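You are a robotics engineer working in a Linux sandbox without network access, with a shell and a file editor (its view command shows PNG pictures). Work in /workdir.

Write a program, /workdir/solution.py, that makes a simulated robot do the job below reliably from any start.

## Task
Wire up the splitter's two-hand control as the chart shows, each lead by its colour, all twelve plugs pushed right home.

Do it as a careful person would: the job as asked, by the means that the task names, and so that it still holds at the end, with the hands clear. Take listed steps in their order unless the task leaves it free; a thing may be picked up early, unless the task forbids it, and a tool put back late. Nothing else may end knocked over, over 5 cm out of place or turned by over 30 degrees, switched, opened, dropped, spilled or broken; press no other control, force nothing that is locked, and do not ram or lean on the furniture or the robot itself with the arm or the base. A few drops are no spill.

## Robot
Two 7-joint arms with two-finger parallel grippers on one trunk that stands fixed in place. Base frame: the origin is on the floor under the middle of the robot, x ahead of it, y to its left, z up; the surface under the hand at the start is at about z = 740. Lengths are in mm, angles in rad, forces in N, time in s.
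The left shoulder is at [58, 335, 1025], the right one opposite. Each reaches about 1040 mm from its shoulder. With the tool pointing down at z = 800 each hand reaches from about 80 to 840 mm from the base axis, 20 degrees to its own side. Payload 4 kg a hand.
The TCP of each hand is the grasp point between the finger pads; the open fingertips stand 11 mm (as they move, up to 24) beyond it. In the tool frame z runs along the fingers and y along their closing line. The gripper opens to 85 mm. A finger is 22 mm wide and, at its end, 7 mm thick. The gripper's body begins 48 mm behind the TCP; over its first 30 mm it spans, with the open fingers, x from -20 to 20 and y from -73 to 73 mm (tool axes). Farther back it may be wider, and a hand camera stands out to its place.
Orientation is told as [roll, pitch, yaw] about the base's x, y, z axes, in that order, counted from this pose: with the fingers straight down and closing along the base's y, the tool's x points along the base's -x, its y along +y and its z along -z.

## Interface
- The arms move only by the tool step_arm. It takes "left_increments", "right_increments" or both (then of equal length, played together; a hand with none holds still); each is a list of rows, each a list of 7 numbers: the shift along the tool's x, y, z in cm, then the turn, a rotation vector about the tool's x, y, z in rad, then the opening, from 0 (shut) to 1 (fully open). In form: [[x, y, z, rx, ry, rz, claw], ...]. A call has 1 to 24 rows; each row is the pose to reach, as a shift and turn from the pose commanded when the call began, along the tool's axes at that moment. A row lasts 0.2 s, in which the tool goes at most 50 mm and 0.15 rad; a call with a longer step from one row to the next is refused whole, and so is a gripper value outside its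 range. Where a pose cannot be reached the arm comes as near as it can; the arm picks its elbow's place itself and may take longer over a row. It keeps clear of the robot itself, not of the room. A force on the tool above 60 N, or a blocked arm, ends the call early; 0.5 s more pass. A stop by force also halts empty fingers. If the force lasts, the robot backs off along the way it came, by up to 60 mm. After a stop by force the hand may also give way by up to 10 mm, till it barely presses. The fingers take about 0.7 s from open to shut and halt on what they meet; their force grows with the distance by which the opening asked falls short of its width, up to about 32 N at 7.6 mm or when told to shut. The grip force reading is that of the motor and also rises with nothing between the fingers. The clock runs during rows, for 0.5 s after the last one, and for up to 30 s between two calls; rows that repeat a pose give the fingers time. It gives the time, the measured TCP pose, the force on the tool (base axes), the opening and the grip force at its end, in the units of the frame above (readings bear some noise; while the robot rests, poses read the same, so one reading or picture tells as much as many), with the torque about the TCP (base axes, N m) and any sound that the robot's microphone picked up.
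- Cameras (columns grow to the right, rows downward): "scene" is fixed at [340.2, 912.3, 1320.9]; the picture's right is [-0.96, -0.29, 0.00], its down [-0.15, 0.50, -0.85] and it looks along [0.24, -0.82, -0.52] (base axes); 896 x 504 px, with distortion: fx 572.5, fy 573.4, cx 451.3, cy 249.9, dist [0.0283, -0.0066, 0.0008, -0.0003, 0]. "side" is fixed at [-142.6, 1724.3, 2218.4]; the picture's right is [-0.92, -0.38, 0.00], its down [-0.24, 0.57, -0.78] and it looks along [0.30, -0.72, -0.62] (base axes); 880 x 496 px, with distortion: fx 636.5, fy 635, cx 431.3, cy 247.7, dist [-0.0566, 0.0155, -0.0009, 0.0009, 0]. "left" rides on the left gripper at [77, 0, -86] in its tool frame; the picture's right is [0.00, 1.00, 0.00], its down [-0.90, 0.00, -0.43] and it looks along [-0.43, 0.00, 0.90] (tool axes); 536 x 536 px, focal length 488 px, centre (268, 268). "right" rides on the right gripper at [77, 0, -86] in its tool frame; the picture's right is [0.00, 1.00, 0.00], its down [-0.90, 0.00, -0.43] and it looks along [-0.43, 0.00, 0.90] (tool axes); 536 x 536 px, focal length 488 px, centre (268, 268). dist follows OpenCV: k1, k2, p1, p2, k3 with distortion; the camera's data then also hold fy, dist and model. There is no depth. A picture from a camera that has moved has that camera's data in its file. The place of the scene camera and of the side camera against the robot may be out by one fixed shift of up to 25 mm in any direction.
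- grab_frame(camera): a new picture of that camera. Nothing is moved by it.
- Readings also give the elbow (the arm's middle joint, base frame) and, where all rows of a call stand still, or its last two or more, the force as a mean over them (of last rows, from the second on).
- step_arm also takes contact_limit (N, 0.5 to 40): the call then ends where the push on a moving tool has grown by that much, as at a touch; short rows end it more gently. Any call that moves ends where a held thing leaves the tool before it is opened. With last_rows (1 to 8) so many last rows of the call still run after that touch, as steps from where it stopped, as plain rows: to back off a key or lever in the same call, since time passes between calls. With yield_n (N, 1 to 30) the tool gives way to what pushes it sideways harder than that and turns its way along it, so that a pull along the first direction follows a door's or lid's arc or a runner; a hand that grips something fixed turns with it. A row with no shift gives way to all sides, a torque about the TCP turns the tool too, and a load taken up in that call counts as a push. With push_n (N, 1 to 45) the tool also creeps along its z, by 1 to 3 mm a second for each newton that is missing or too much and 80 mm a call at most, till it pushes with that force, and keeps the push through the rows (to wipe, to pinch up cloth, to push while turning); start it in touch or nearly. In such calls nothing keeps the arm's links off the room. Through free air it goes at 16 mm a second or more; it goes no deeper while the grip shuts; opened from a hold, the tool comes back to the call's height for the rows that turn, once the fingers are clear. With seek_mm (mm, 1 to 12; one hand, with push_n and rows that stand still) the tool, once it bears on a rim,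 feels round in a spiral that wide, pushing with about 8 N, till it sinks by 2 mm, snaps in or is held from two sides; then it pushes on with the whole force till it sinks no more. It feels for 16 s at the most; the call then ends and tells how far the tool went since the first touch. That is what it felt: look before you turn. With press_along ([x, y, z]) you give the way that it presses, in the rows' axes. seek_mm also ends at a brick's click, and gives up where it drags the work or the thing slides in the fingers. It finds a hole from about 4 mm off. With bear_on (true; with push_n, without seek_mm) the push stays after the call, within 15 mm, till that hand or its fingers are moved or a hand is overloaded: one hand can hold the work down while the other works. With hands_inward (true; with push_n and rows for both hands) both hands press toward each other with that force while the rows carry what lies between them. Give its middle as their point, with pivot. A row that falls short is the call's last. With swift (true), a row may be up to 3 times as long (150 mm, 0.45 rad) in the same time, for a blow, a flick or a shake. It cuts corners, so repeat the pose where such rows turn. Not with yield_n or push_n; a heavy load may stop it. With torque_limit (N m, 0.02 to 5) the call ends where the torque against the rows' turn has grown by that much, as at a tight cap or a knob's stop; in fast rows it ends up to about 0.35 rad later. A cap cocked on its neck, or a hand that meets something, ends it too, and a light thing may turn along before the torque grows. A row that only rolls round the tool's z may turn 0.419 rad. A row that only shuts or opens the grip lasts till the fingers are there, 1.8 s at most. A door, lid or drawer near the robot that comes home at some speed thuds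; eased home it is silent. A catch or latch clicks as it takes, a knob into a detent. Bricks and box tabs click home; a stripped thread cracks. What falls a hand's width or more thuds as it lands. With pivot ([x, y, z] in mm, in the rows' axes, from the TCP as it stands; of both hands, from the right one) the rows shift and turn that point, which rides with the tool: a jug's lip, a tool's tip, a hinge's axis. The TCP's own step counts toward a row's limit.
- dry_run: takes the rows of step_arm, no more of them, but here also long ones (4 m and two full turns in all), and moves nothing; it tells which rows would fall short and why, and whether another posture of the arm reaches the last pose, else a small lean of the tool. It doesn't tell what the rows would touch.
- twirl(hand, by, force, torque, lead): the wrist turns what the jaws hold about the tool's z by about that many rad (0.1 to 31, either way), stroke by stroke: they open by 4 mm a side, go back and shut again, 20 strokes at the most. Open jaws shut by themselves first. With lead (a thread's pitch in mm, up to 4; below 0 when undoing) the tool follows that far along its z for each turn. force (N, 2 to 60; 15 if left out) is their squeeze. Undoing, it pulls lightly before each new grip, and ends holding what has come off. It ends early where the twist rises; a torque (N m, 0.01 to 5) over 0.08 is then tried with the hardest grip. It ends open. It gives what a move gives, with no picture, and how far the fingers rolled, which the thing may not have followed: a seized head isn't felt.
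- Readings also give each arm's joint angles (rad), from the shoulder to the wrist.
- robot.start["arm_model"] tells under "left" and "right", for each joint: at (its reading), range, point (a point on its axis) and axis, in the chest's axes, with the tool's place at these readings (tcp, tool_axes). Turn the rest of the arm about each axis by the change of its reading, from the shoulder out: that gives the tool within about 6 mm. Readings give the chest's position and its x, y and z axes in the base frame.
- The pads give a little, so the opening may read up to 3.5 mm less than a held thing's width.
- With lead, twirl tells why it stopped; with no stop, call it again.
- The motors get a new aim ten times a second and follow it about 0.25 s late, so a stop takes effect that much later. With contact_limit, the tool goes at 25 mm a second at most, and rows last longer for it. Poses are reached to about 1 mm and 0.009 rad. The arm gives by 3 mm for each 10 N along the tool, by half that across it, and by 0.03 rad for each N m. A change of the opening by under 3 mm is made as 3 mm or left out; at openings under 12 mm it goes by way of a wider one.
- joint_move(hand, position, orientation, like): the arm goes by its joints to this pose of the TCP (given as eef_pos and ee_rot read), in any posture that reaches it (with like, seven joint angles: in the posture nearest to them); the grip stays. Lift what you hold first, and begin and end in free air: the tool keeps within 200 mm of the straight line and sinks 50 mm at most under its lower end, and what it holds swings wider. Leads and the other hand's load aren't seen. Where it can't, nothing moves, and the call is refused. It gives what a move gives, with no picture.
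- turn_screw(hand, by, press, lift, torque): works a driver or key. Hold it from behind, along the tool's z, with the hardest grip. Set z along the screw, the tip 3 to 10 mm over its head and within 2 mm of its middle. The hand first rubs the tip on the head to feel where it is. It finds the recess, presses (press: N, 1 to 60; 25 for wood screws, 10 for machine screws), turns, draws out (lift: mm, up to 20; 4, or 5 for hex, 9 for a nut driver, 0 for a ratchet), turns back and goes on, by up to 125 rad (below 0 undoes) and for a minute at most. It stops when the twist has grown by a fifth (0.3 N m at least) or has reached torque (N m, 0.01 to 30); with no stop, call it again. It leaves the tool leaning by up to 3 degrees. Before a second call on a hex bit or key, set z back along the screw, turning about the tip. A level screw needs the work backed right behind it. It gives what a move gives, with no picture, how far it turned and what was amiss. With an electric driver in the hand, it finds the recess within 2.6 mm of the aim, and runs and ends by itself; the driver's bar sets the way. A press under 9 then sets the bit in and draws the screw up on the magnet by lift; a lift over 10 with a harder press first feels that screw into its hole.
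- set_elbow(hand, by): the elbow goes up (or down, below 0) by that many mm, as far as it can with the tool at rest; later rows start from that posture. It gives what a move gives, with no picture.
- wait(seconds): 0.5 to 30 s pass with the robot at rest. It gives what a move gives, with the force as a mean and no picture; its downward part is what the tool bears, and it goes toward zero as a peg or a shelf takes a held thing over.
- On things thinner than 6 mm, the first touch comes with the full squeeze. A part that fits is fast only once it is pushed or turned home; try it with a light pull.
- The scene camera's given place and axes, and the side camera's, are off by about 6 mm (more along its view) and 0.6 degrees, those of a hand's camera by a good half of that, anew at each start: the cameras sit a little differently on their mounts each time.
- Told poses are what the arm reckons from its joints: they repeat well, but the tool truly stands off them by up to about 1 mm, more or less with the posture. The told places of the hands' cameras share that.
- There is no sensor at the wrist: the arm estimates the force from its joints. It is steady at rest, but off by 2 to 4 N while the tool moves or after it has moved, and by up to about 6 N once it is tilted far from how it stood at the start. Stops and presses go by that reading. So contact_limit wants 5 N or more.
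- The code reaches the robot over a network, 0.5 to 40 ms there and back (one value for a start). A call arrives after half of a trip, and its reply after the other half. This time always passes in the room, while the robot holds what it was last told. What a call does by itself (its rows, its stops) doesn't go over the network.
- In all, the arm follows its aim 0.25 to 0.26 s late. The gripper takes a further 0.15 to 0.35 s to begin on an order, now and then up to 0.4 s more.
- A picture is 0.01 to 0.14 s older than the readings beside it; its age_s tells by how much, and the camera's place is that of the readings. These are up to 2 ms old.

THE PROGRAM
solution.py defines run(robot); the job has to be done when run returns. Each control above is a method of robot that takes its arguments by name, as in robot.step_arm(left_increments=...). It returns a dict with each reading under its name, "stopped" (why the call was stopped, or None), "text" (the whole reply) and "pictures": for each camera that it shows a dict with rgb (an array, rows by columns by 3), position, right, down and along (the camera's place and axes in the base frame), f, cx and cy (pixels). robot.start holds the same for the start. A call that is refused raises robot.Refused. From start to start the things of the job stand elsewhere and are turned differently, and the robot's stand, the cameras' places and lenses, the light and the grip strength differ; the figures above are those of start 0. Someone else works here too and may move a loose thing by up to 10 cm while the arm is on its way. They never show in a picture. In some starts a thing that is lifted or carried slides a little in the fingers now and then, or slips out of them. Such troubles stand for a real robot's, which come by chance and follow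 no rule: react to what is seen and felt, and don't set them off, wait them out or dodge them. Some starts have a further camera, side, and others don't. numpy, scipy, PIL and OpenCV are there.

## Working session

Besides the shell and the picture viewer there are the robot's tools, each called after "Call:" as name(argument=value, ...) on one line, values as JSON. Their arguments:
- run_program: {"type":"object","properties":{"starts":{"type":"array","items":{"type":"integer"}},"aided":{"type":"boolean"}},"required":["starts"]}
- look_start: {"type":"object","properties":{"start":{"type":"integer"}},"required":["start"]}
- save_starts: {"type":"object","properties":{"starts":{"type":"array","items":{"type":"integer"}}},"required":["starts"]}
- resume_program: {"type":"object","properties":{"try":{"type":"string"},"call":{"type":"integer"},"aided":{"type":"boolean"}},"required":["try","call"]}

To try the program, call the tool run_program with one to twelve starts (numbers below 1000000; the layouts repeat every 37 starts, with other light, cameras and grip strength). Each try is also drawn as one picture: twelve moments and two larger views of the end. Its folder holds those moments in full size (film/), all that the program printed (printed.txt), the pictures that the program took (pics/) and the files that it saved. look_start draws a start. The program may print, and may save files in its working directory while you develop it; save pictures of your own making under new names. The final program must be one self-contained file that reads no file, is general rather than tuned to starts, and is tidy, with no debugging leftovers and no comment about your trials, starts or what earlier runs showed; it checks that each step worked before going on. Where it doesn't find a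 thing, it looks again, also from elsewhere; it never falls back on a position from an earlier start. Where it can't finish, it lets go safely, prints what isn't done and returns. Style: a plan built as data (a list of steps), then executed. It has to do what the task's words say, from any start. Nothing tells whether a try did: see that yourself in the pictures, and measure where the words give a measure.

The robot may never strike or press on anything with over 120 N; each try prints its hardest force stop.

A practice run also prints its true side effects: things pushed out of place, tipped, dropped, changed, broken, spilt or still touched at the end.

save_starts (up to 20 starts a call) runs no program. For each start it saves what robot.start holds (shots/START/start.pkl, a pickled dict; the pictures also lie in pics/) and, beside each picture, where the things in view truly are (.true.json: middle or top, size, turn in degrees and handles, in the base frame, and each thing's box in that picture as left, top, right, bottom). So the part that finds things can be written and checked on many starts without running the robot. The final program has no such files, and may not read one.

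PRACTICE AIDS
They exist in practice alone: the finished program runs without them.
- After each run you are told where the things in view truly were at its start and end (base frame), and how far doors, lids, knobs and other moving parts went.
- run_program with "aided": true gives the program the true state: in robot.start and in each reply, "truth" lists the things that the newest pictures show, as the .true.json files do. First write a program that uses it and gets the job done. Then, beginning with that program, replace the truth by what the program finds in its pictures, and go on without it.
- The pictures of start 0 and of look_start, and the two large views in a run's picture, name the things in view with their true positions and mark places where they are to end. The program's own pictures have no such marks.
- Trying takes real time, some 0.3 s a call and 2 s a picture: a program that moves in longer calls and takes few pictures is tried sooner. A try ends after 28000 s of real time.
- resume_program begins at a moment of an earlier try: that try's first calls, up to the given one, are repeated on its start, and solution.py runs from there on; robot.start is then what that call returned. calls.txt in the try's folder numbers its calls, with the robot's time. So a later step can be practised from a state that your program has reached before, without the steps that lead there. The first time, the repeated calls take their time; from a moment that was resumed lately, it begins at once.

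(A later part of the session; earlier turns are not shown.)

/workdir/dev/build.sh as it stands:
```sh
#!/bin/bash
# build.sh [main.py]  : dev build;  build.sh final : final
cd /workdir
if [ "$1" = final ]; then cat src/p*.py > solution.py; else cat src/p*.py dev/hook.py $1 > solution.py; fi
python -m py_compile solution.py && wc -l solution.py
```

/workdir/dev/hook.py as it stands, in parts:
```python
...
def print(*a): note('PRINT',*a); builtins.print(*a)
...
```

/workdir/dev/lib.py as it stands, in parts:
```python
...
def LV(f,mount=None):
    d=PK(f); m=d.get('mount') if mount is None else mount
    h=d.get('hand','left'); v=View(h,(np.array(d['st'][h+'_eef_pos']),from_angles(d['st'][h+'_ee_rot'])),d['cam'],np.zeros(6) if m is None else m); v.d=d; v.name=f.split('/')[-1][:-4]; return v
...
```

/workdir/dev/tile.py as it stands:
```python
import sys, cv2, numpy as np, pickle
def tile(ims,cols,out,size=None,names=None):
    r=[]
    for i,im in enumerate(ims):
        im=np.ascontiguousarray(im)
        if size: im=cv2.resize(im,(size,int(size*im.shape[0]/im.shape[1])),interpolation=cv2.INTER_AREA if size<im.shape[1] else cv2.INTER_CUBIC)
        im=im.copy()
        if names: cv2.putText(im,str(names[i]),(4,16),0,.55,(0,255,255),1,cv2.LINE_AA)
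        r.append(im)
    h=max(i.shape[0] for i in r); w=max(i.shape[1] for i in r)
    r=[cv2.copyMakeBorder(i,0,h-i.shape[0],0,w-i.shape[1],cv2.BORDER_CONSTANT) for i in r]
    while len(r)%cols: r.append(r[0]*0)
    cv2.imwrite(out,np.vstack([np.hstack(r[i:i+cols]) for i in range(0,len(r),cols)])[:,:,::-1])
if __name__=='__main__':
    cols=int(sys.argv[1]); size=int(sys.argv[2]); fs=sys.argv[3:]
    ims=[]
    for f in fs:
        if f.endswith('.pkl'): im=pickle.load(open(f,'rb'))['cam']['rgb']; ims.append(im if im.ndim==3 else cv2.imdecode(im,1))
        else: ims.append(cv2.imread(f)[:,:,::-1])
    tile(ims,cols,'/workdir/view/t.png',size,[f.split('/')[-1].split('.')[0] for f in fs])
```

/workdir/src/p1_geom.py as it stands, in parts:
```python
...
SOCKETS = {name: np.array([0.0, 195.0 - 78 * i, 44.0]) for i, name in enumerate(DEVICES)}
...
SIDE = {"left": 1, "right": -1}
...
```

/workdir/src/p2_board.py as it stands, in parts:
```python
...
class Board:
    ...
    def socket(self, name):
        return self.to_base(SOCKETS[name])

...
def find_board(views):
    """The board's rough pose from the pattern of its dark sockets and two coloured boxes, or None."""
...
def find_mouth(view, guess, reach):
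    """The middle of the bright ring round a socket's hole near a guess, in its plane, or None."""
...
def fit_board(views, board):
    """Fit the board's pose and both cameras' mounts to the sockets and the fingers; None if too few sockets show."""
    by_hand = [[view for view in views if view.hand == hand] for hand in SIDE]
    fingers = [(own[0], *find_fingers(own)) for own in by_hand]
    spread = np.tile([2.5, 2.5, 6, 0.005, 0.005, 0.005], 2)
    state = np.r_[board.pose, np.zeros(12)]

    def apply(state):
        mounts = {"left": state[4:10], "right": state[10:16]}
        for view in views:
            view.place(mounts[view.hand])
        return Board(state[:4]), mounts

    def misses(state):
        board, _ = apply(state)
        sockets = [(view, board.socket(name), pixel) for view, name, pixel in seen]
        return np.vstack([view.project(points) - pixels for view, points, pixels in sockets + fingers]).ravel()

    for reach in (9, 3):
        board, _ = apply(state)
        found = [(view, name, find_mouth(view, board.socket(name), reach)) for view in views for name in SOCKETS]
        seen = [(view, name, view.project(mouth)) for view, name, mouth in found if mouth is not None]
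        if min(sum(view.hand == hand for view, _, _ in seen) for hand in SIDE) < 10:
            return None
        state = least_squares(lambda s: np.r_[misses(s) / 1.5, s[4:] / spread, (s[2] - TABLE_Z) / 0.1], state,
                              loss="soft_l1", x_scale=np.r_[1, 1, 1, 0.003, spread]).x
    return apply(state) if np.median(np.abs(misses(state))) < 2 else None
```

```bash
cd /workdir; sed -n 1,330p src/p6*
```

```text
# ------------------------------------------------------------------ the job

# Joint angles with the elbows out and the last joint in the middle of its range; alike for both arms.
POSTURE = (-0.8, 0.75, -1.71, 1.39, -2.37, -1.79, -0.75)
WATCHING_POSTURE = (-0.6, 1.2, -2.1, 1.6, -2.2, -1.5, 0.3)
# A lead is held up here while it changes hands, and its free plug then hangs about that far below.
HANGER, DROP = np.array([480.0, 0.0, 1340.0]), 365.0
# The rows that a hanging lead needs for one swing; a move evened out over as many leaves it still.
SWING = 6
# A plug is held lengthwise with the fingers at a slant to it (degrees), so that its cable passes the wrist.
LEAN, LEAST_SLANT, MOST_SLANT = 36.0, 28.0, 38.0
# Where the pin taps for its hole, forward and aside of the aim.
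TAPS = ((0, 0.2), (1.8, 0.2), (-1.8, 0.2), (0.9, 1.7), (0.9, -1.3), (-0.9, 1.7), (-0.9, -1.3), (3.5, 0.2), (-3.5, 0.2),
        (2.7, 1.7), (2.7, -1.3), (-2.7, 1.7), (-2.7, -1.3))
# No cable that is plugged in arches as high as this.
ABOVE_CABLES = 1020.0
# How far the arm gives under each newton of a press, upward and backward.
GIVE = (0.55, 0.07)


def lengthwise(slant, middle=(0, 0, 20.5)):
    """A plug held lengthwise, in the tool's axes."""
    return Plug(middle, [np.sin(np.radians(slant)), 0, np.cos(np.radians(slant))])


BY_BODY, BY_NECK = lengthwise(LEAN), lengthwise(LEAN, (20, 0, 37))
# The tries to press a plug home: a fresh grasp or None, the force and the rocking angle.
PRESSES = ((None, 22, 3), (None, 24, 6), (BY_BODY, 26, 3), (None, 30, 6), (BY_NECK, 36, 3), (None, 44, 4.5))


def slant_of(held):
    return np.degrees(np.arctan2(held.axis[0], held.axis[2]))


def pinched(plug, hand_pose):
    """A plug in the tool's axes once the fingers have shut on it."""
    plug = plug.into(*hand_pose)
    return Plug(plug.middle * [1, 0, 1], plug.axis * [1, 0, 1], plug.score)


def holding_pose(held, target, heading):
    """The pose of a hand that puts the plug which it holds in the target's place."""
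    axes = attitude(heading, slant_of(held))
    bend = np.cross(axes @ held.axis, target.axis)
    axes = turn(unit(bend + 1e-12) * np.arctan2(np.linalg.norm(bend), axes @ held.axis @ target.axis)) @ axes
    return target.middle - axes @ held.middle, axes


def ways_in(hand, plug):
    """The headings from which to take a hanging plug, best first; its pin should not point at the hand."""
    def cost(heading):
        away, aside = (np.degrees(plug.axis @ toward(heading + quarter)) for quarter in (0, 90))
        return min(away - 1, 0) ** 2 + (aside / 10) ** 2 + ((heading * SIDE[hand] + 65) / 25) ** 2

    return sorted(SIDE[hand] * np.arange(-110, 11, 10), key=cost)


def on_body(opening):
    return 13 < opening < 15.8


class Wiring:
    """What the robot knows of the bench and of its hands, and the steps that it can take."""

    def __init__(self, robot):
        self.arms = Arms(robot)
        self.board = self.chart = None
        self.held = dict.fromkeys(SIDE)
        self.ready = set()  # the hands whose plugs are held fit for plugging
        self.seated, self.doubtful, self.pressed_again = set(), set(), set()
        self.missed = []  # where the fingers have shut in vain
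        self.laid = []  # where plugs have been put down, so that the other end is taken next
        self.balked = dict.fromkeys(SOCKETS, 0)  # how often a plug has not gone into each socket
        self.inspected = False

    # -------------------------------------------------------------- looking round

    def look_from(self, place, heading=0.0, lean=0.0, centre=0.0):
        """A view from each hand; the right hand's pose mirrors the left one's."""
        self.arms.travel({hand: [(np.multiply(place, [1, side, 1]) + [0.0, centre, 0], attitude(heading * side, lean))]
                          for hand, side in SIDE.items()})
        return [self.arms.look(hand) for hand in SIDE]

    def rise(self, hand):
        """Draw an empty hand up out of the cables, gently, and by another way if one of them holds it."""
        start, axes = self.arms.aim[hand]
        ways = (UP, unit(UP - 3 * axes[:, 2]), UP + 0.5 * axes[:, 1], UP - 0.5 * axes[:, 1])
        for limit, way in product((12, 30), ways):
            if not self.arms.feel(hand, (start + way * (ABOVE_CABLES - start[2]) / max(way[2], 0.7), axes), limit):
                return
            self.arms.move({hand: [(start, axes)]}, speed=60)
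            self.arms.set_opening(hand, min(self.arms.opening(hand), 18))

    def park(self):
        """Bring the empty hands up over their own sides of the bench, open and in the working posture."""
        for hand, side in SIDE.items():
            if self.held[hand] is None:
                if self.arms.aim[hand][0][2] < 900:
                    self.rise(hand)
                if self.arms.opening(hand) < 15:
                    self.arms.grip(hand, 60)
                self.arms.set_opening(hand, 85)
                self.arms.swing_to(hand, [470, 330 * side, 1100], attitude(0), POSTURE)

    def survey_board(self):
        """Find the board, and with it how the two cameras truly sit."""
        for x, y in ((470, 160), (420, 130), (540, 200)):
            views = self.look_from([x, y, 1060])
            rough = find_board(views)
            if rough:
                front, centre = rough.origin[:2]
                views += self.look_from([front - 30, 140, 940], -10, 20, centre)
                views += self.look_from([front + 10, 130, 905], -55, 20, centre)
                fitted = fit_board(views, rough)
                if fitted:
                    self.board, self.arms.mounts = fitted
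                    return
        raise Trouble("the board was not found")

    def read_wiring(self):
        front, centre = self.board.origin[:2]
        for back, y, heading in ((30, 130, -14), (90, 110, -3), (90, 200, -25)):
            views = self.look_from([front - back, y, 1160], heading, 39, centre)
            readings = [reading for reading in map(read_chart, views) if reading]
            if readings and readings[0] == readings[-1]:
                self.chart = readings[0]
                return
        raise Trouble("the chart could not be read")

    # -------------------------------------------------------------- taking a lead from the bench

    def grasp_cost(self, grasp):
        def near(points, reach):
            return sum(np.linalg.norm(grasp.point - point) < reach for point in points)

        return grasp.cost + 0.3 * (near(self.missed, 15) + near(self.laid, 90))

    def best_grasp(self, views, colour):
        grasps = [grasp for view in views for grasp in lying_grasps(view, colour, self.board)]
        return min(grasps, default=None, key=self.grasp_cost)

    def spot_lead(self, colour):
        """The plug with the best grasp that is seen from high above the bench; a poor one is the last resort."""
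        found = []
        for x, y in ((470, 330), (450, 500), (400, 130), (560, 300), (380, 330)):
            grasp = self.best_grasp(self.look_from([x, y, 1100]), colour)
            if grasp and grasp.cost < 0.8:
                return grasp.plug
            found += [grasp] if grasp else []
        if not found:
            raise Trouble("it was not found")
        return min(found, key=self.grasp_cost).plug

    def way_round(self, hand, place, heading, lean=0.0):
        """A path for fingers that point down, which turns the way round that the last joint allows."""
        start, axes = self.arms.aim[hand]
        now, joint = heading_of(-axes[:, 0]), SIDE[hand] * np.degrees(self.arms.joints(hand)[6])
        heading = now + joint - np.clip((joint + now - heading + 180) % 360 - 180, -170, 170)
        return ((start + place) / 2, attitude((now + heading) / 2, lean / 2)), (place, attitude(heading, lean))

    def pick_up(self, colour):
        """Pinch a lying plug from above; if neither is free, pull the lead clear by its cable instead."""
        self.park()
        plug = self.spot_lead(colour)
        hand = "left" if plug.middle[1] > 0 else "right"
        heading = heading_of(-plug.axis)
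        beside = plug.middle + 150 * UP + 55 * toward(heading + 90 * SIDE[hand])
        self.arms.go(hand, *self.way_round(hand, beside, heading))
        first = self.arms.look(hand)
        grasp = self.best_grasp([first], colour)
        if grasp is None:
            self.missed.append(plug.at(29))
            raise Trouble("it is no longer there")
        _, point, plug, opening, by_body = grasp
        self.arms.set_opening(hand, opening)
        self.arms.go(hand, *self.way_round(hand, point + 95 * UP, heading_of(-plug.axis)))
        second, axes = self.arms.look(hand), self.arms.aim[hand][1]
        found, miss = merge_sightings([first, second], [plug, sight_plug([second], colour, plug, shift=1.5, depth=3)])
        note(f"lying {found.middle.round(1)} {found.axis.round(2)} {found.score:.2f} {miss:.1f} {by_body} {opening}")
        if found.score < GOOD_FIT - 0.05 or miss > 2.5:
            self.missed.append(point)
            raise Trouble("its plug has moved")
        place = point + found.middle - plug.middle
        place[2] = 19 + (place[2] if place[2] > TABLE_Z + 11 else TABLE_Z + PLUG_RADIUS - 1.5 * (not by_body))
        if self.arms.feel(hand, (place, axes), 8) and self.arms.pose(hand)[0][2] > place[2] + 9:
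            self.missed.append(point)
            raise Trouble("something is in the way of the fingers")
        if on_body(self.arms.grip(hand, 0)) and by_body:
            self.held[hand] = pinched(found, self.arms.pose(hand))
            return
        self.missed.append(point)
        if not by_body:
            away = np.array([0, 45.0 * SIDE[hand], 0])
            self.arms.go(hand, (place + 90 * UP, axes), (place + away + 15 * UP, axes), speed=120)
        self.arms.grip(hand, opening)

    # -------------------------------------------------------------- changing hands

    def hanger_pose(self, holder):
        heading = -60 * SIDE[holder]
        return HANGER - 30 * toward(heading), attitude(heading, 55)

    def watching_pose(self, hand, heading, height=115, lean=34):
        return HANGER - (DROP - height) * UP - 125 * toward(heading * SIDE[hand]), attitude(heading * SIDE[hand], lean)

    def hold_up(self, holder):
        """Raise a plug till the whole lead hangs free over the place where it was, and carry it to the middle."""
        place, axes = self.arms.aim[holder]
        if place[2] < 1200:
            top = np.array([np.clip(place[0], 470, 580), place[1], 1290])
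            try:
                self.arms.go(holder, (place + 70 * UP, axes), *self.way_round(holder, top, -15 * SIDE[holder], 50),
                             speed=170, ease=SWING)
            except Stopped:
                self.release(holder, 40)
                raise
        self.arms.go(holder, self.hanger_pose(holder), ease=SWING)

    def still_view(self, hand):
        """A view taken once nothing swings in it any more."""
        views = []
        for pause in (5, 2.2, *(3.3, 2.2) * 7):
            self.arms.wait(pause)
            views = [*views[-2:], self.arms.look(hand)]
            if len(views) == 3 and not any(view.differs_from(views[2]) for view in views[:2]):
                break
        return views[-1]

    def watch_hanging(self, hand, colour):
        """Look at the hanging plug from three sides, and from lower down if it is not made out."""
        self.arms.set_opening(hand, 60)
        for height, lean, (first, *others) in ((115, 34, (-105, -75, -45)), (75, 46, (-112, -87, -62))):
            self.arms.swing_to(hand, *self.watching_pose(hand, first, height, lean), WATCHING_POSTURE)
            views = [self.still_view(hand)]
            for heading in others:
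                self.arms.go(hand, self.watching_pose(hand, heading, height, lean))
                views.append(self.arms.look(hand))
            plug = find_hanging(views, colour, HANGER - DROP * UP, 80)
            note(f"hanging {plug.middle.round(1)} {plug.axis.round(2)} {plug.score:.2f}")
            if plug.score > ALOFT_FIT:
                return plug, views
        raise Trouble("no plug is seen hanging from it")

    def take_hanging(self, hand, colour):
        """Take the free plug lengthwise while the other hand holds the lead up."""
        self.hold_up(OTHER[hand])
        plug, views = self.watch_hanging(hand, colour)
        headings = ways_in(hand, plug)
        if headings[0] * SIDE[hand] > -55:
            self.arms.elbow_to(hand, 1240)
        for heading in headings:
            back = -toward(heading)
            grasp = lengthwise(np.clip(LEAN + np.degrees(plug.axis @ back), LEAST_SLANT, MOST_SLANT))
            place, axes = holding_pose(grasp, plug, heading)
            path = (place + 110 * back + 30 * UP, axes), (place + 50 * back, axes)
            if self.arms.reaches(hand, *path, (place, axes)):
                break
        else:
            raise Trouble("its plug hangs too crooked to be reached")
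        self.arms.go(hand, *path)
        views.append(self.arms.look(hand))
        plug = sight_plug(views, colour, plug, shift=1, depth=1.5, tilt=0.05, tint=ALOFT_TINT)
        note(f"hanging {plug.middle.round(1)} {plug.axis.round(2)} {plug.score:.2f} h{heading} s{slant_of(grasp):.0f}")
        if plug.score < ALOFT_FIT - 0.1:
            raise Trouble("its hanging plug is not where it seemed to be")
        self.arms.go(hand, holding_pose(grasp, plug, heading), speed=70)
        if not on_body(self.arms.grip(hand, 0)):
            self.arms.grip(hand, 60)
            self.arms.go(hand, self.arms.shifted(hand, 80 * back))
            raise Trouble("the fingers missed its hanging plug")
        self.held[hand] = pinched(plug, self.arms.pose(hand))
        self.ready.add(hand)
        sideways = SIDE[hand] * min(heading * SIDE[hand], -45)
        self.arms.go(hand, holding_pose(self.held[hand], Plug(plug.middle, -UP), sideways))

    def let_hang(self, hand):
        """Change places, so that the other hand holds the lead up, and let this hand's plug hang from it."""
        holder, side = OTHER[hand], SIDE[hand]
        level = HANGER - 190 * UP
        self.arms.travel({hand: [(level + [0, 140 * side, 0], attitude(-90 * side, 60))],
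                          holder: [(level - [10, 130 * side, 0], attitude(55 * side, 40))]})
        self.arms.elbow_to(hand, 1190)
        axes = attitude(-90 * side, min(slant_of(self.held[hand]), 86))
        self.arms.travel({hand: [(HANGER - (DROP + 5) * UP - axes @ self.held[hand].middle, axes)],
                          holder: [self.hanger_pose(holder)]})
        self.release(hand, 60)
        self.arms.go(hand, self.arms.shifted(hand, [0, 90 * side, 0]), self.watching_pose(hand, -90))

    def release(self, hand, opening):
        self.arms.grip(hand, opening)
        self.held[hand] = None
        self.ready.discard(hand)

    # -------------------------------------------------------------- plugging

    def heading(self, hand):
        """The way that a hand faces at a socket."""
        return self.board.heading - 25 * SIDE[hand]

    def over(self, hand, mouth, height, held=None):
        """The pose that puts the held plug's tip that high over a socket's mouth."""
        return holding_pose(held or self.held[hand], Plug(mouth + (MIDDLE + height) * UP, -UP), self.heading(hand))

    def depth(self, hand, mouth):
        return (mouth - self.held[hand].out_of(*self.arms.pose(hand)).at(0))[2]

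    def stand_by(self, hand, mouth):
        """A path that keeps this hand's plug, if it has one, clear of a socket but within the cable's reach."""
        place = np.array([self.board.origin[0] - 10, mouth[1] + 220 * SIDE[hand], 0])
        path = [(place + z * UP, attitude(-40 * SIDE[hand], LEAN)) for z in (1010, 950)]
        return {hand: path} if self.held[hand] else {}

    def part_hands(self):
        """If one hand is high above the other, bring it down and both toward their own sides."""
        heights = {hand: self.arms.aim[hand][0][2] for hand in SIDE}
        if all(self.held.values()) and max(heights.values()) > 1200:
            self.arms.travel({hand: [self.arms.shifted(hand, [0, 90 * side, min(0, 1180 - heights[hand])])]
                              for hand, side in SIDE.items()})

    def look_at_held(self, hand):
        """Correct the place of the plug in the fingers; returns the view."""
        view = self.arms.look(hand)
        self.held[hand] = sight_held(view, self.held[hand])
        return view

    def press(self, hand, poses):
        stopped = self.arms.play({hand: poses})
        if stopped:
            raise Trouble(stopped)
```

```bash
cd /workdir; sed -n 330,602p src/p6*; cat dev/hook.py dev/m_one.py dev/t40.py dev/t35.py
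```

```text
            raise Trouble(stopped)

    def tap(self, hand, mouth, forward, aside):
        """How far below the mouth the pin's tip gets under a light press beside the aim."""
        place, axes = self.over(hand, mouth, 0)
        spot = place + forward * toward(self.heading(hand)) + aside * toward(self.heading(hand) + 90)
        lifted = np.r_[self.arms.aim[hand][0][:2], place[2] + 3.5]
        self.press(hand, [(lifted, axes), *((spot + z * UP, axes) for z in (3.5, 1, -3, -6.5, -9))])
        note(f"tap {forward} {aside} {self.depth(hand, mouth):.1f}")
        return self.depth(hand, mouth)

    def find_hole(self, hand, mouth):
        """Feel how high the socket's rim is, then tap round the aim till the pin sinks below it."""
        rim, held = self.tap(hand, mouth, 0, 5.5), self.held[hand]
        # The camera misjudges along its slanting line of sight, so a rim that is lower also lies farther ahead.
        ahead = np.clip(rim - 1, -1.5, 3) * np.cross(held.axis, [0, 1, 0])
        self.held[hand] = Plug(held.at(MIDDLE + np.clip(rim, -1, 5)) - ahead, held.axis)
        return rim > -7 and any(self.tap(hand, mouth, *offset) > 2.7 for offset in TAPS)

    def rock(self, hand, mouth, force, angle):
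        """Press the plug down (or pull it) and rock it about its pin, which frees one that is wedged; then ease off."""
        start, axes = self.arms.aim[hand]
        home, pin = np.r_[start[:2], self.over(hand, mouth, -PIN)[0][2]], mouth - 4 * UP
        give = -force * (GIVE[0] * UP + GIVE[1] * toward(self.heading(hand)))
        angles = np.interp(np.arange(0, 4 * angle + 0.1, 1.5), angle * np.array([0, 1, 3, 4]), [0, -angle, angle, 0])
        turns = [turn(np.radians(a) * toward(self.heading(hand) + 90)) for a in angles]
        self.press(hand, [(start + (home + give - start) * k / 3, axes) for k in (1, 2, 3)]
                   + [(pin + by @ (home - pin) + give, by @ axes) for by in turns])
        note(f"rock {force} {angle} {self.depth(hand, mouth):.1f} {self.arms.state.get('heard')}")
        self.press(hand, [(np.r_[start[:2], self.arms.pose(hand)[0][2] - 1.5], axes)])

    def press_home(self, hand, mouth, presses):
        """Press harder, and with a fresh grasp, till the plug is heard to snap in."""
        snaps = self.arms.heard("snap")
        for grasp, force, angle in presses:
            if grasp:
                self.look_at_held(hand)
                depth = self.depth(hand, mouth)
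                if self.held[hand].score < HELD_FIT or not 6 < depth < PIN + 1:
                    return False
                self.arms.grip(hand, 22)
                self.held[hand] = grasp
                self.arms.go(hand, self.over(hand, mouth, -depth), speed=40)
                self.arms.grip(hand, 0)
            self.rock(hand, mouth, force, angle)
            if self.arms.heard("snap") > snaps:
                self.rock(hand, mouth, 20, 3)
                return True
        return False

    def sweep(self, hand, mouth, reach):
        """Come down before or behind a socket and wipe across it, to push aside a cable that lies in the way."""
        offset = reach * toward(self.board.heading)
        self.arms.go(hand, *(self.over(hand, mouth + side * offset, z) for side, z in ((1, 35), (1, 2.5), (-1, 2.5))),
                     speed=40)

    def plug_in(self, hand, socket, colour):
        """Push this hand's plug home, while the other hand keeps its plug within the cable's reach."""
        mouth, balked = self.board.socket(socket), self.balked[socket]
        self.part_hands()
        self.arms.travel({hand: [self.over(hand, mouth, z) for z in (160, 35)], **self.stand_by(OTHER[hand], mouth)})
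        seen = find_mouth(self.look_at_held(hand), mouth, 3)
        note(f"mouth {socket} {None if seen is None else (seen - mouth).round(1)}")
        mouth = mouth if seen is None else seen
        if balked:
            self.sweep(hand, mouth, 16 * (-1) ** balked)
        self.arms.go(hand, self.over(hand, mouth, 4), speed=60)
        self.ready.discard(hand)
        if not (self.find_hole(hand, mouth) and self.press_home(hand, mouth, PRESSES[:2 + 2 * balked])):
            self.balked[socket] += 1
            self.arms.go(hand, self.over(hand, mouth, 45), speed=40)
            self.arms.go(hand, self.over(hand, mouth, 160))
            raise Trouble(f"its plug did not go into {socket}")
        self.seated.add(socket)
        self.pressed_again.discard(socket)
        self.let_go(hand, socket, colour, mouth)

    def let_go(self, hand, socket, colour, mouth):
        """Leave a plug in its socket and see how it stands."""
        self.release(hand, 28)
        place, axes = self.arms.aim[hand]
        self.arms.go(hand, (place - 60 * axes[:, 2], axes), speed=100)
        self.check(socket, colour, [self.arms.look(hand)], mouth)
        self.rise(hand)
        self.arms.go(hand, (np.array([490, place[1] + 200 * SIDE[hand], ABOVE_CABLES]), attitude(-25 * SIDE[hand], 20)))

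    def check(self, socket, colour, views, mouth):
        """Doubt a socket whose plug is seen to stand too high, or whose bare hole is seen; True if the plug is seen."""
        fit, height = max(sight_standing(view, colour, mouth) for view in views)
        note("standing", socket, np.round([fit, height], 2))
        too_high = 2.2 if self.arms.heard("pop") and socket not in self.pressed_again else 3.3
        if height > too_high if fit > GOOD_FIT else any(find_mouth(view, mouth, 2) is not None for view in views):
            self.doubtful.add(socket)
        else:
            self.doubtful.discard(socket)
        return fit > GOOD_FIT

    def take_seated(self, hand, socket):
        """Take hold of the plug in a socket."""
        self.park()
        mouth = self.board.socket(socket)
        place, axes = self.over(hand, mouth, -PIN, BY_BODY)
        self.arms.set_opening(hand, 28)
        self.arms.travel({hand: [(place - 45 * axes[:, 2] + z * UP, axes) for z in (140, 0)],
                          **self.stand_by(OTHER[hand], mouth)})
        self.arms.feel(hand, (place, axes), 12)
        self.doubtful.discard(socket)
        if self.arms.grip(hand, 0) < 13:
            self.seated.discard(socket)
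            self.release(hand, 28)
            raise Trouble(f"its plug is no longer in {socket}")
        self.held[hand] = BY_BODY

    def press_again(self, hand, socket, colour):
        self.pressed_again.add(socket)
        self.take_seated(hand, socket)
        self.rock(hand, self.board.socket(socket), 26, 4.5)
        self.let_go(hand, socket, colour, self.board.socket(socket))

    def unplug(self, hand, socket):
        """Work a plug out of its socket, so that its lead can be held up again."""
        self.take_seated(hand, socket)
        mouth, pops = self.board.socket(socket), self.arms.heard("pop")
        for force in (18, 26, 34, 42):
            self.rock(hand, mouth, -force, 3)
            loose = self.arms.heard("pop") > pops or self.depth(hand, mouth) < 5
            if loose and not self.arms.feel(hand, self.over(hand, mouth, 45), 20):
                self.seated.discard(socket)
                self.ready.add(hand)
                self.arms.go(hand, self.over(hand, mouth, 120), speed=120)
                return
        self.release(hand, 28)
        self.doubtful.add(socket)
        raise Trouble(f"its plug does not come out of {socket}")

    # -------------------------------------------------------------- one lead after another

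    def sockets(self, colour):
        """The socket that each hand sees to; the device's plug comes in from outside, so the slack falls outward."""
        device, port = self.chart[colour]
        hand = "left" if SOCKETS[device][1] > 0 else "right"
        return {hand: device, OTHER[hand]: port}

    def feel_grips(self):
        """Note which hands have lost their plugs, or no longer hold them by the body."""
        for hand in SIDE:
            if not on_body(self.arms.opening(hand)):
                self.ready.discard(hand)
            if self.arms.opening(hand) < 2:
                self.held[hand] = None

    def next_step(self, colour):
        """What this lead needs now, as a step; None once both of its plugs are home."""
        sockets = self.sockets(colour)
        to_do = sorted((hand for hand in SIDE if sockets[hand] not in self.seated), key=lambda h: sockets[h] in DEVICES)
        holding = [hand for hand in SIDE if self.held[hand]]
        for hand in SIDE:
            if sockets[hand] in self.seated & self.doubtful - self.pressed_again:
                return self.press_again, hand, sockets[hand], colour
        if not to_do:
            return None
        if set(to_do) <= self.ready:
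            return self.plug_in, to_do[0], sockets[to_do[0]], colour
        if len(to_do) == 1:
            return self.unplug, OTHER[to_do[0]], sockets[OTHER[to_do[0]]]
        if len(holding) == 2:
            return self.let_hang, next(hand for hand in holding if hand not in self.ready)
        if holding:
            return self.take_hanging, OTHER[holding[0]], colour
        return self.pick_up, colour

    def recover(self):
        """After a trouble, clear the empty hands away and straighten an arm that has wound itself up."""
        self.arms.wait(1.0)
        self.feel_grips()
        self.park()
        for hand, side in SIDE.items():
            place = self.arms.aim[hand][0]
            if self.held[hand] and place[2] > 900 and self.arms.wound_up(hand):
                self.arms.swing_to(hand, place, attitude(-45 * side, 45), POSTURE)

    def put_down(self, colour):
        """Lay the lead on the bench, beside the board or, if one of its plugs is in, in front of it."""
        if all(self.held.values()):
            lower = min(SIDE, key=lambda hand: self.arms.aim[hand][0][2])
            if not self.attempt(self.let_hang, lower):
                self.release(lower, 40)
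            self.park()
        for hand in (hand for hand in SIDE if self.held[hand]):
            side, (front, centre) = SIDE[hand], self.board.origin[:2]
            if self.seated & set(self.chart[colour]):
                y = self.board.socket(self.sockets(colour)[hand])[1]
                path = [(front - 125, y, 950), (front - 125, y, 785)]
            else:
                self.hold_up(hand)
                path = [(x, centre + 350 * side, z) for x, z in ((660, 1250), (660, 1120), (450, 785))]
            self.arms.go(hand, *((np.array(place), attitude(-20 * side, 25)) for place in path), speed=150, ease=SWING)
            self.laid.append(path[-1])
            self.release(hand, 40)
        self.park()

    def attempt(self, action, *arguments):
        """Take one step; a trouble is told, and False is returned."""
        try:
            action(*arguments)
            return True
        except Trouble as trouble:
            print(f"{action.__name__}: {trouble}.")
            return False

    def wire(self, colour):
        """Take the next step that this lead needs, again and again, till both of its plugs are home."""
        in_a_row = 0
        for _ in range(16):
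            self.feel_grips()
            step = self.next_step(colour)
            if step is None:
                return
            self.inspected = False
            if self.attempt(*((self.put_down, colour) if in_a_row == 3 else step)):
                in_a_row = 0
            else:
                in_a_row = in_a_row % 3 + 1
                self.attempt(self.recover)
        self.attempt(self.put_down, colour)
        self.clear_hands()

    def inspect(self):
        """Look over all the sockets, for a plug that has been pulled loose or that is in after all."""
        if self.inspected:
            return
        self.park()
        front, centre = self.board.origin[:2]
        views = [view for back, y, heading in ((60, 140, -10), (75, 95, 0), (0, 130, -30))
                 for view in self.look_from([front - back, y, 965], heading, 35, centre)]
        for colour, sockets in self.chart.items():
            for socket in sockets:
                if self.check(socket, colour, views, self.board.socket(socket)) and socket not in self.seated:
                    self.seated.add(socket)
                    self.doubtful.add(socket)
        self.inspected = True
        self.park()

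    def clear_hands(self):
        """Let go of whatever is still held and take the hands away."""
        for hand in SIDE:
            if self.held[hand]:
                self.release(hand, 40)
        self.park()

    def undone(self):
        return [socket for socket in SOCKETS if socket not in self.seated - self.doubtful]


# ------------------------------------------------------------------ the plan

# The middle ports come first, so that the later plugs go in from outside.
ORDER = ("white", "red", "green", "blue", "yellow", "orange")
PREPARE = [(Wiring.park,), (Wiring.survey_board,), (Wiring.read_wiring,)]
ROUND = [*((Wiring.wire, colour) for colour in ORDER), (Wiring.inspect,)]
# The later rounds find work only where the inspection has found a fault.
PLAN = [*PREPARE, *ROUND * 3, (Wiring.clear_hands,)]


def run(robot):
    job = Wiring(robot)
    robot.job = job  # dev
    for action, *arguments in PLAN:
        robot.colour = "".join(arguments)  # dev
        if not job.attempt(action, job, *arguments) and job.chart is None:
            break
    if job.undone():
        print("Not done: no plug is known to be home in", ", ".join(job.undone()))


# ---- dev hook
import pickle, time, os, builtins, traceback
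LOG=open('log.txt','a',buffering=1); T0=time.time()
def note(*a): LOG.write('>> '+' '.join(map(str,a))+'\n')
def print(*a): note('PRINT',*a); builtins.print(*a)
class Spy:
    def __init__(s,robot):
        s.r=robot; s.start=robot.start; s.Refused=robot.Refused; s.n=0; s.tag=''; s.last=dict(robot.start); s.truth=None; s.job=None; s.colour=''; s.prev=('','')
    def __getattr__(s,name):
        f=getattr(s.r,name)
        def g(**k):
            st=[x.name for x in traceback.extract_stack()[:-1]]; tag='/'.join([x for x in st[st.index('run')+1:] if x not in('run','look','call','play','move','travel','go','<listcomp>','<dictcomp>','<genexpr>','wire','g','wrap','attempt')][-2:])
            try: o=f(**k)
            except Exception as e:
                s.n+=1; LOG.write(f'#{s.n} {tag} REFUSED {e}\n'); raise
            s.n+=1
            if name=='grab_frame':
                c=k['camera']; s.truth=o.get('truth'); p=dict(o['pictures'][c]); j=s.job
                if 'still_view' in tag and getattr(s,'prev',('',''))[0]==tag and os.path.exists(s.prev[1]): os.remove(s.prev[1])
                s.prev=(tag,f'p{s.n:04d}_{c}.pkl'); p['rgb']=cv2.imencode('.png',np.asarray(p['rgb']))[1]
                pickle.dump({'cam':p,'hand':c,'st':{a:b for a,b in s.last.items() if a not in('pictures','truth','text','arm_model')},'truth':s.truth,'tag':tag,'colour':s.colour,'mount':j and j.arms.mounts.get(c),'board':j and j.board and j.board.pose,'held':j and {h:v and (v.middle,v.axis) for h,v in j.held.items()},'seated':j and set(j.seated)},open(s.prev[1],'wb'))
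                tr=' '.join(f"{[round(x) for x in t['centre']]}t{t['tilt']}".replace(' ','') for t in s.truth or [] if t['name']==s.colour+' plug')
                ih=''
                for h in SIDE:
                    if j and j.held.get(h) and tr:
                        e=j.held[h].out_of(*j.arms.pose(h)); t=min((t for t in s.truth if t['name']==s.colour+' plug'),key=lambda t:np.linalg.norm(t['centre']-e.middle))
                        ih+=f" {h[0]}err{np.round(j.arms.pose(h)[1].T@(t['centre']-e.middle),1).tolist()}t{t['tilt']-np.degrees(np.arccos(abs(e.axis[2]))):+.0f}".replace(', ',',')
                LOG.write(f'#{s.n} pic {c} {tag} {tr}{ih}\n')
            elif name!='dry_run':
                s.last.update(o); hs=[h for h in SIDE if h+'_increments' in k or k.get('hand')==h]
                LOG.write(f"#{s.n} {tag} t={o['time']:.0f}/{time.time()-T0:.0f} "+' | '.join(f"{h[0]} {np.round(o[h+'_eef_pos']).astype(int).tolist()} F{np.round(o[h+'_wrist_force']).astype(int).tolist()} op{o[h+'_opening']} j{np.round(o[h+'_joint angles'],1).tolist()} e{o[h+'_elbow'][2]:.0f}".replace(', ',',') for h in hs)+' '+(o['stopped'] or '')[:110]+' '+str(o.get('heard') or '')+'\n')
                if 'push_n' in k: LOG.write('   '+str([b for a,b in o.items() if 'first touch' in a])+'\n')
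            return o
        return g

_run=run
def run(robot):
    _run(Spy(robot))
from lib import *
import lib
def mouth_score(view, guess, reach):
    step, half = 0.25, 34
    if not view.sees(guess, 25): return None
    span = reach + half * step
    grid = plane_grid(guess - span, guess + span, guess[2], step)
    flat = np.sqrt(sample(view.gray(), view.project(grid)))
    r = radii(half, step)
    blur = max(0.45, 0.9 * np.linalg.norm(guess - view.position) / view.f)
    ring = np.exp(-0.5 * ((r - 4.9) / blur) ** 2) + 0.25 * ramp(r, 4.4, 5.4)
    match = cv2.matchTemplate(flat, ring.astype(np.float32), cv2.TM_CCOEFF_NORMED, mask=(r < 8).astype(np.float32))
    match = np.nan_to_num(match, posinf=0); i, j = np.unravel_index(match.argmax(), match.shape)
    return match[i,j],(grid[i + half, j + half]-guess)[:2],flat[i:i+2*half+1,j:j+2*half+1]
if __name__=='__main__':
    run='runs/'+sys.argv[1]; fs=sorted(glob.glob(f'{run}/p*.pkl')); V=[LV(f,np.zeros(6)) for f in fs[:6]]; rough=find_board(V[:2]); print(rough.pose)
    rows=[]
    for v in V:
        R=[(n,mouth_score(v,rough.socket(n),9)) for n in SOCKETS]; R=[(n,r) for n,r in R if r]
        print(v.name,' '.join(f'{n[:3]}:{r[0]:.2f}({r[1][0]:.0f},{r[1][1]:.0f})' for n,r in R))
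        rows.append(np.hstack([r[2] for n,r in R]+[np.zeros((69,69))]*(12-len(R))))
    cv2.imwrite('view/t.png',cv2.resize((np.vstack(rows)*255).astype(np.uint8),None,fx=1.6,fy=1.6))
    print(fit_board(V,rough))
import lib
from lib import *
from multiprocessing import Pool
def one(run):
    fs=sorted(glob.glob(f'{run}/p*.pkl')); V=[LV(f,np.zeros(6)) for f in fs[:6]]; rough=find_board(V[:2]); out={}
    H=[]
    for f in fs:
        d=pickle.load(open(f,'rb'))
        if 'look_at_held' in d['tag'] and len(H)<6: H.append(LV(f))
    for fw in (0,1,2,4):
        lib.FW=fw
        for v in V: v.place(np.zeros(6))
        b,M=fit_board(V,rough); p=b.pose
        err=[p[0]-(532.5 if p[0]<557 else 582.5),p[1]-50*round(p[1]/50),p[2]-740,np.degrees(p[3])]
        ac={'left':[],'right':[]}; mo=[]
        for v in H:
            v.place(M[v.hand]); g=Plug(*v.d['held'][v.hand]); pl,R=v.hand_pose
            grid=np.array(list(product(np.arange(-5,5.1,.5),np.arange(-4,4.1,.25),(-.1,-.05,0))))
            mid=g.middle*[1,0,1]+grid[:,:1]*g.axis+grid[:,1:2]*[0,1,0]; ways=np.cos(grid[:,2:])*g.axis+np.sin(grid[:,2:])*np.cross([0,1,0],g.axis)
            sc=edge_fit(v,pl+mid@R.T,ways@R.T); ac[v.hand].append(grid[sc.argmax(),1])
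            s=min((b.socket(n) for n in SOCKETS),key=lambda s:np.linalg.norm(s-pl)); m=find_mouth(v,s,4)
            if m is not None: mo.append((m-s)[:2])
        out[fw]=err+[np.median(ac['left']),np.median(ac['right'])]+list(np.abs(mo).mean(0))
    return out
if __name__=='__main__':
    runs=sorted(glob.glob('runs/036_*')+glob.glob('runs/024_*')+glob.glob('runs/022_*'))
    with Pool(6) as p: R=p.map(one,runs)
    np.set_printoptions(linewidth=200,suppress=True,precision=2)
    for fw in R[0]:
        A=np.array([r[fw] for r in R]); print(fw,'mean',A.mean(0),'sd',A.std(0),'max',np.abs(A).max(0))
```

```bash
cd /workdir; cat dev/lib.py | head -40; sed -i 's/for reach in (9, 3):/for reach in (16, 6, 3):/' src/p2_board.py; dev/build.sh dev/m_one.py
cat > dev/t41.py <<'E'
from lib import *
from multiprocessing import Pool
def one(run):
    fs=sorted(glob.glob(f'{run}/p*.pkl'))
    try:
        V=[LV(f,np.zeros(6)) for f in fs[:6]]
        if not all('survey' in v.d['tag'] for v in V): return run,None,None
    except Exception as e: return run,None,None
    rough=find_board(V[:2]); r=fit_board(V,rough)
    if r is None: return run,'FAIL',None
    b,M=r; p=b.pose
    n=[sum(find_mouth(v,b.socket(s),3) is not None for v in V if v.hand==h for s in SOCKETS) for h in SIDE]
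    return run,[p[0]-(532.5 if p[0]<557 else 582.5),p[1]-50*round(p[1]/50),p[2]-740,np.degrees(p[3]),*n,*(rough.pose-p)[:2]],M
if __name__=='__main__':
    runs=sorted(glob.glob('runs/03[67]_*')+glob.glob('runs/024_*')+glob.glob('runs/022_*')+glob.glob('runs/019_*')+glob.glob('runs/032_*'))
    with Pool(6) as p: R=p.map(one,runs)
    np.set_printoptions(linewidth=200,suppress=True,precision=2)
    for r,e,M in R:
        if e=='FAIL' or '2062' in r: print(r,e,M)
    A=np.array([e for r,e,M in R if isinstance(e,list)]); print(len(A),'mean',A.mean(0),'sd',A.std(0),'max',A.max(0),'min',A.min(0))
E
cd /workdir; PYTHONPATH=dev python dev/t41.py
```

```text
import sys,time,glob,pickle,json; sys.path.insert(0,'/workdir/dev')
exec(''.join(open(f).read() for f in sorted(glob.glob('/workdir/src/p[1-4]*.py'))))
from tile import tile
def PK(f):
    d=pickle.load(open(f,'rb'))
    if np.ndim(d['cam']['rgb'])<3: d['cam']['rgb']=cv2.imdecode(d['cam']['rgb'],1)
    return d
def LV(f,mount=None):
    d=PK(f); m=d.get('mount') if mount is None else mount
    h=d.get('hand','left'); v=View(h,(np.array(d['st'][h+'_eef_pos']),from_angles(d['st'][h+'_ee_rot'])),d['cam'],np.zeros(6) if m is None else m); v.d=d; v.name=f.split('/')[-1][:-4]; return v
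def u8(v): return (np.clip(v.rgb,0,1)*255).astype(np.uint8)
def draw(v,plugs,crop=None,k=3,col=(0,255,255)):
    im=u8(v); u=v.project(plugs[0].middle) if plugs else np.array([268,268])
    if crop is None: k=1; o=np.zeros(2)
    else:
        crop=int(crop*v.f/np.linalg.norm(plugs[0].middle-v.position)); o=np.round(u-crop); im=cv2.getRectSubPix(im,(2*crop+1,2*crop+1),(float(o[0]+crop),float(o[1]+crop))); k=k/(2*crop+1)
        im=cv2.resize(im,None,fx=k,fy=k,interpolation=cv2.INTER_CUBIC)
    for p in plugs:
        for q in plug_pixels(v,p.middle[None],p.axis[None],OUTLINE.mean(0))[0]:
            q=(q-o+.5)*k-.5; cv2.circle(im,(int(q[0]*8),int(q[1]*8)),7,col,-1,cv2.LINE_AA,3)
    return im
def tl(p): return round(float(np.degrees(np.arccos(-p.axis[2]))),1)
1347 solution.pyTraceback (most recent call last):
  File "/workdir/dev/t41.py", line 1, in <module>
    from lib import *
  File "/workdir/dev/lib.py", line 2, in <module>
    exec(''.join(open(f).read() for f in sorted(glob.glob('/workdir/src/p[1-4]*.py'))))
    ~~~~^^^^^^^^^^^^^^^^^^^^^^^^^^^^^^^^^^^^^^^^^^^^^^^^^^^^^^^^^^^^^^^^^^^^^^^^^^^^^^^
  File "<string>", line 4, in <module>
ModuleNotFoundError: No module named 'cv2'
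```

```bash
cd /workdir; echo $PYTHONPATH; timeout 550 python dev/t41.py
```

```text
runs/037_start2062 [np.float64(-0.3931354995570473), np.float64(-0.16883223356119004), np.float64(-0.008567381377815764), np.float64(0.05278551973794426), 23, 19, np.float64(-4.106864500442953), np.float64(6.16883223356119)] {'left': array([-3.18,  2.17, -7.23,  0.  , -0.  , -0.  ]), 'right': array([ 3.69,  1.38, -6.17, -0.  ,  0.  ,  0.  ])}
52 mean [ 0.05 -0.18 -0.02 -0.04 20.77 21.62 -2.98  0.37] sd [0.52 0.47 0.03 0.14 1.75 1.69 2.71 2.29] max [ 1.62  0.69  0.04  0.22 25.   25.    3.51  6.17] min [-1.06 -1.2  -0.12 -0.38 16.   18.   -9.99 -4.13]
```

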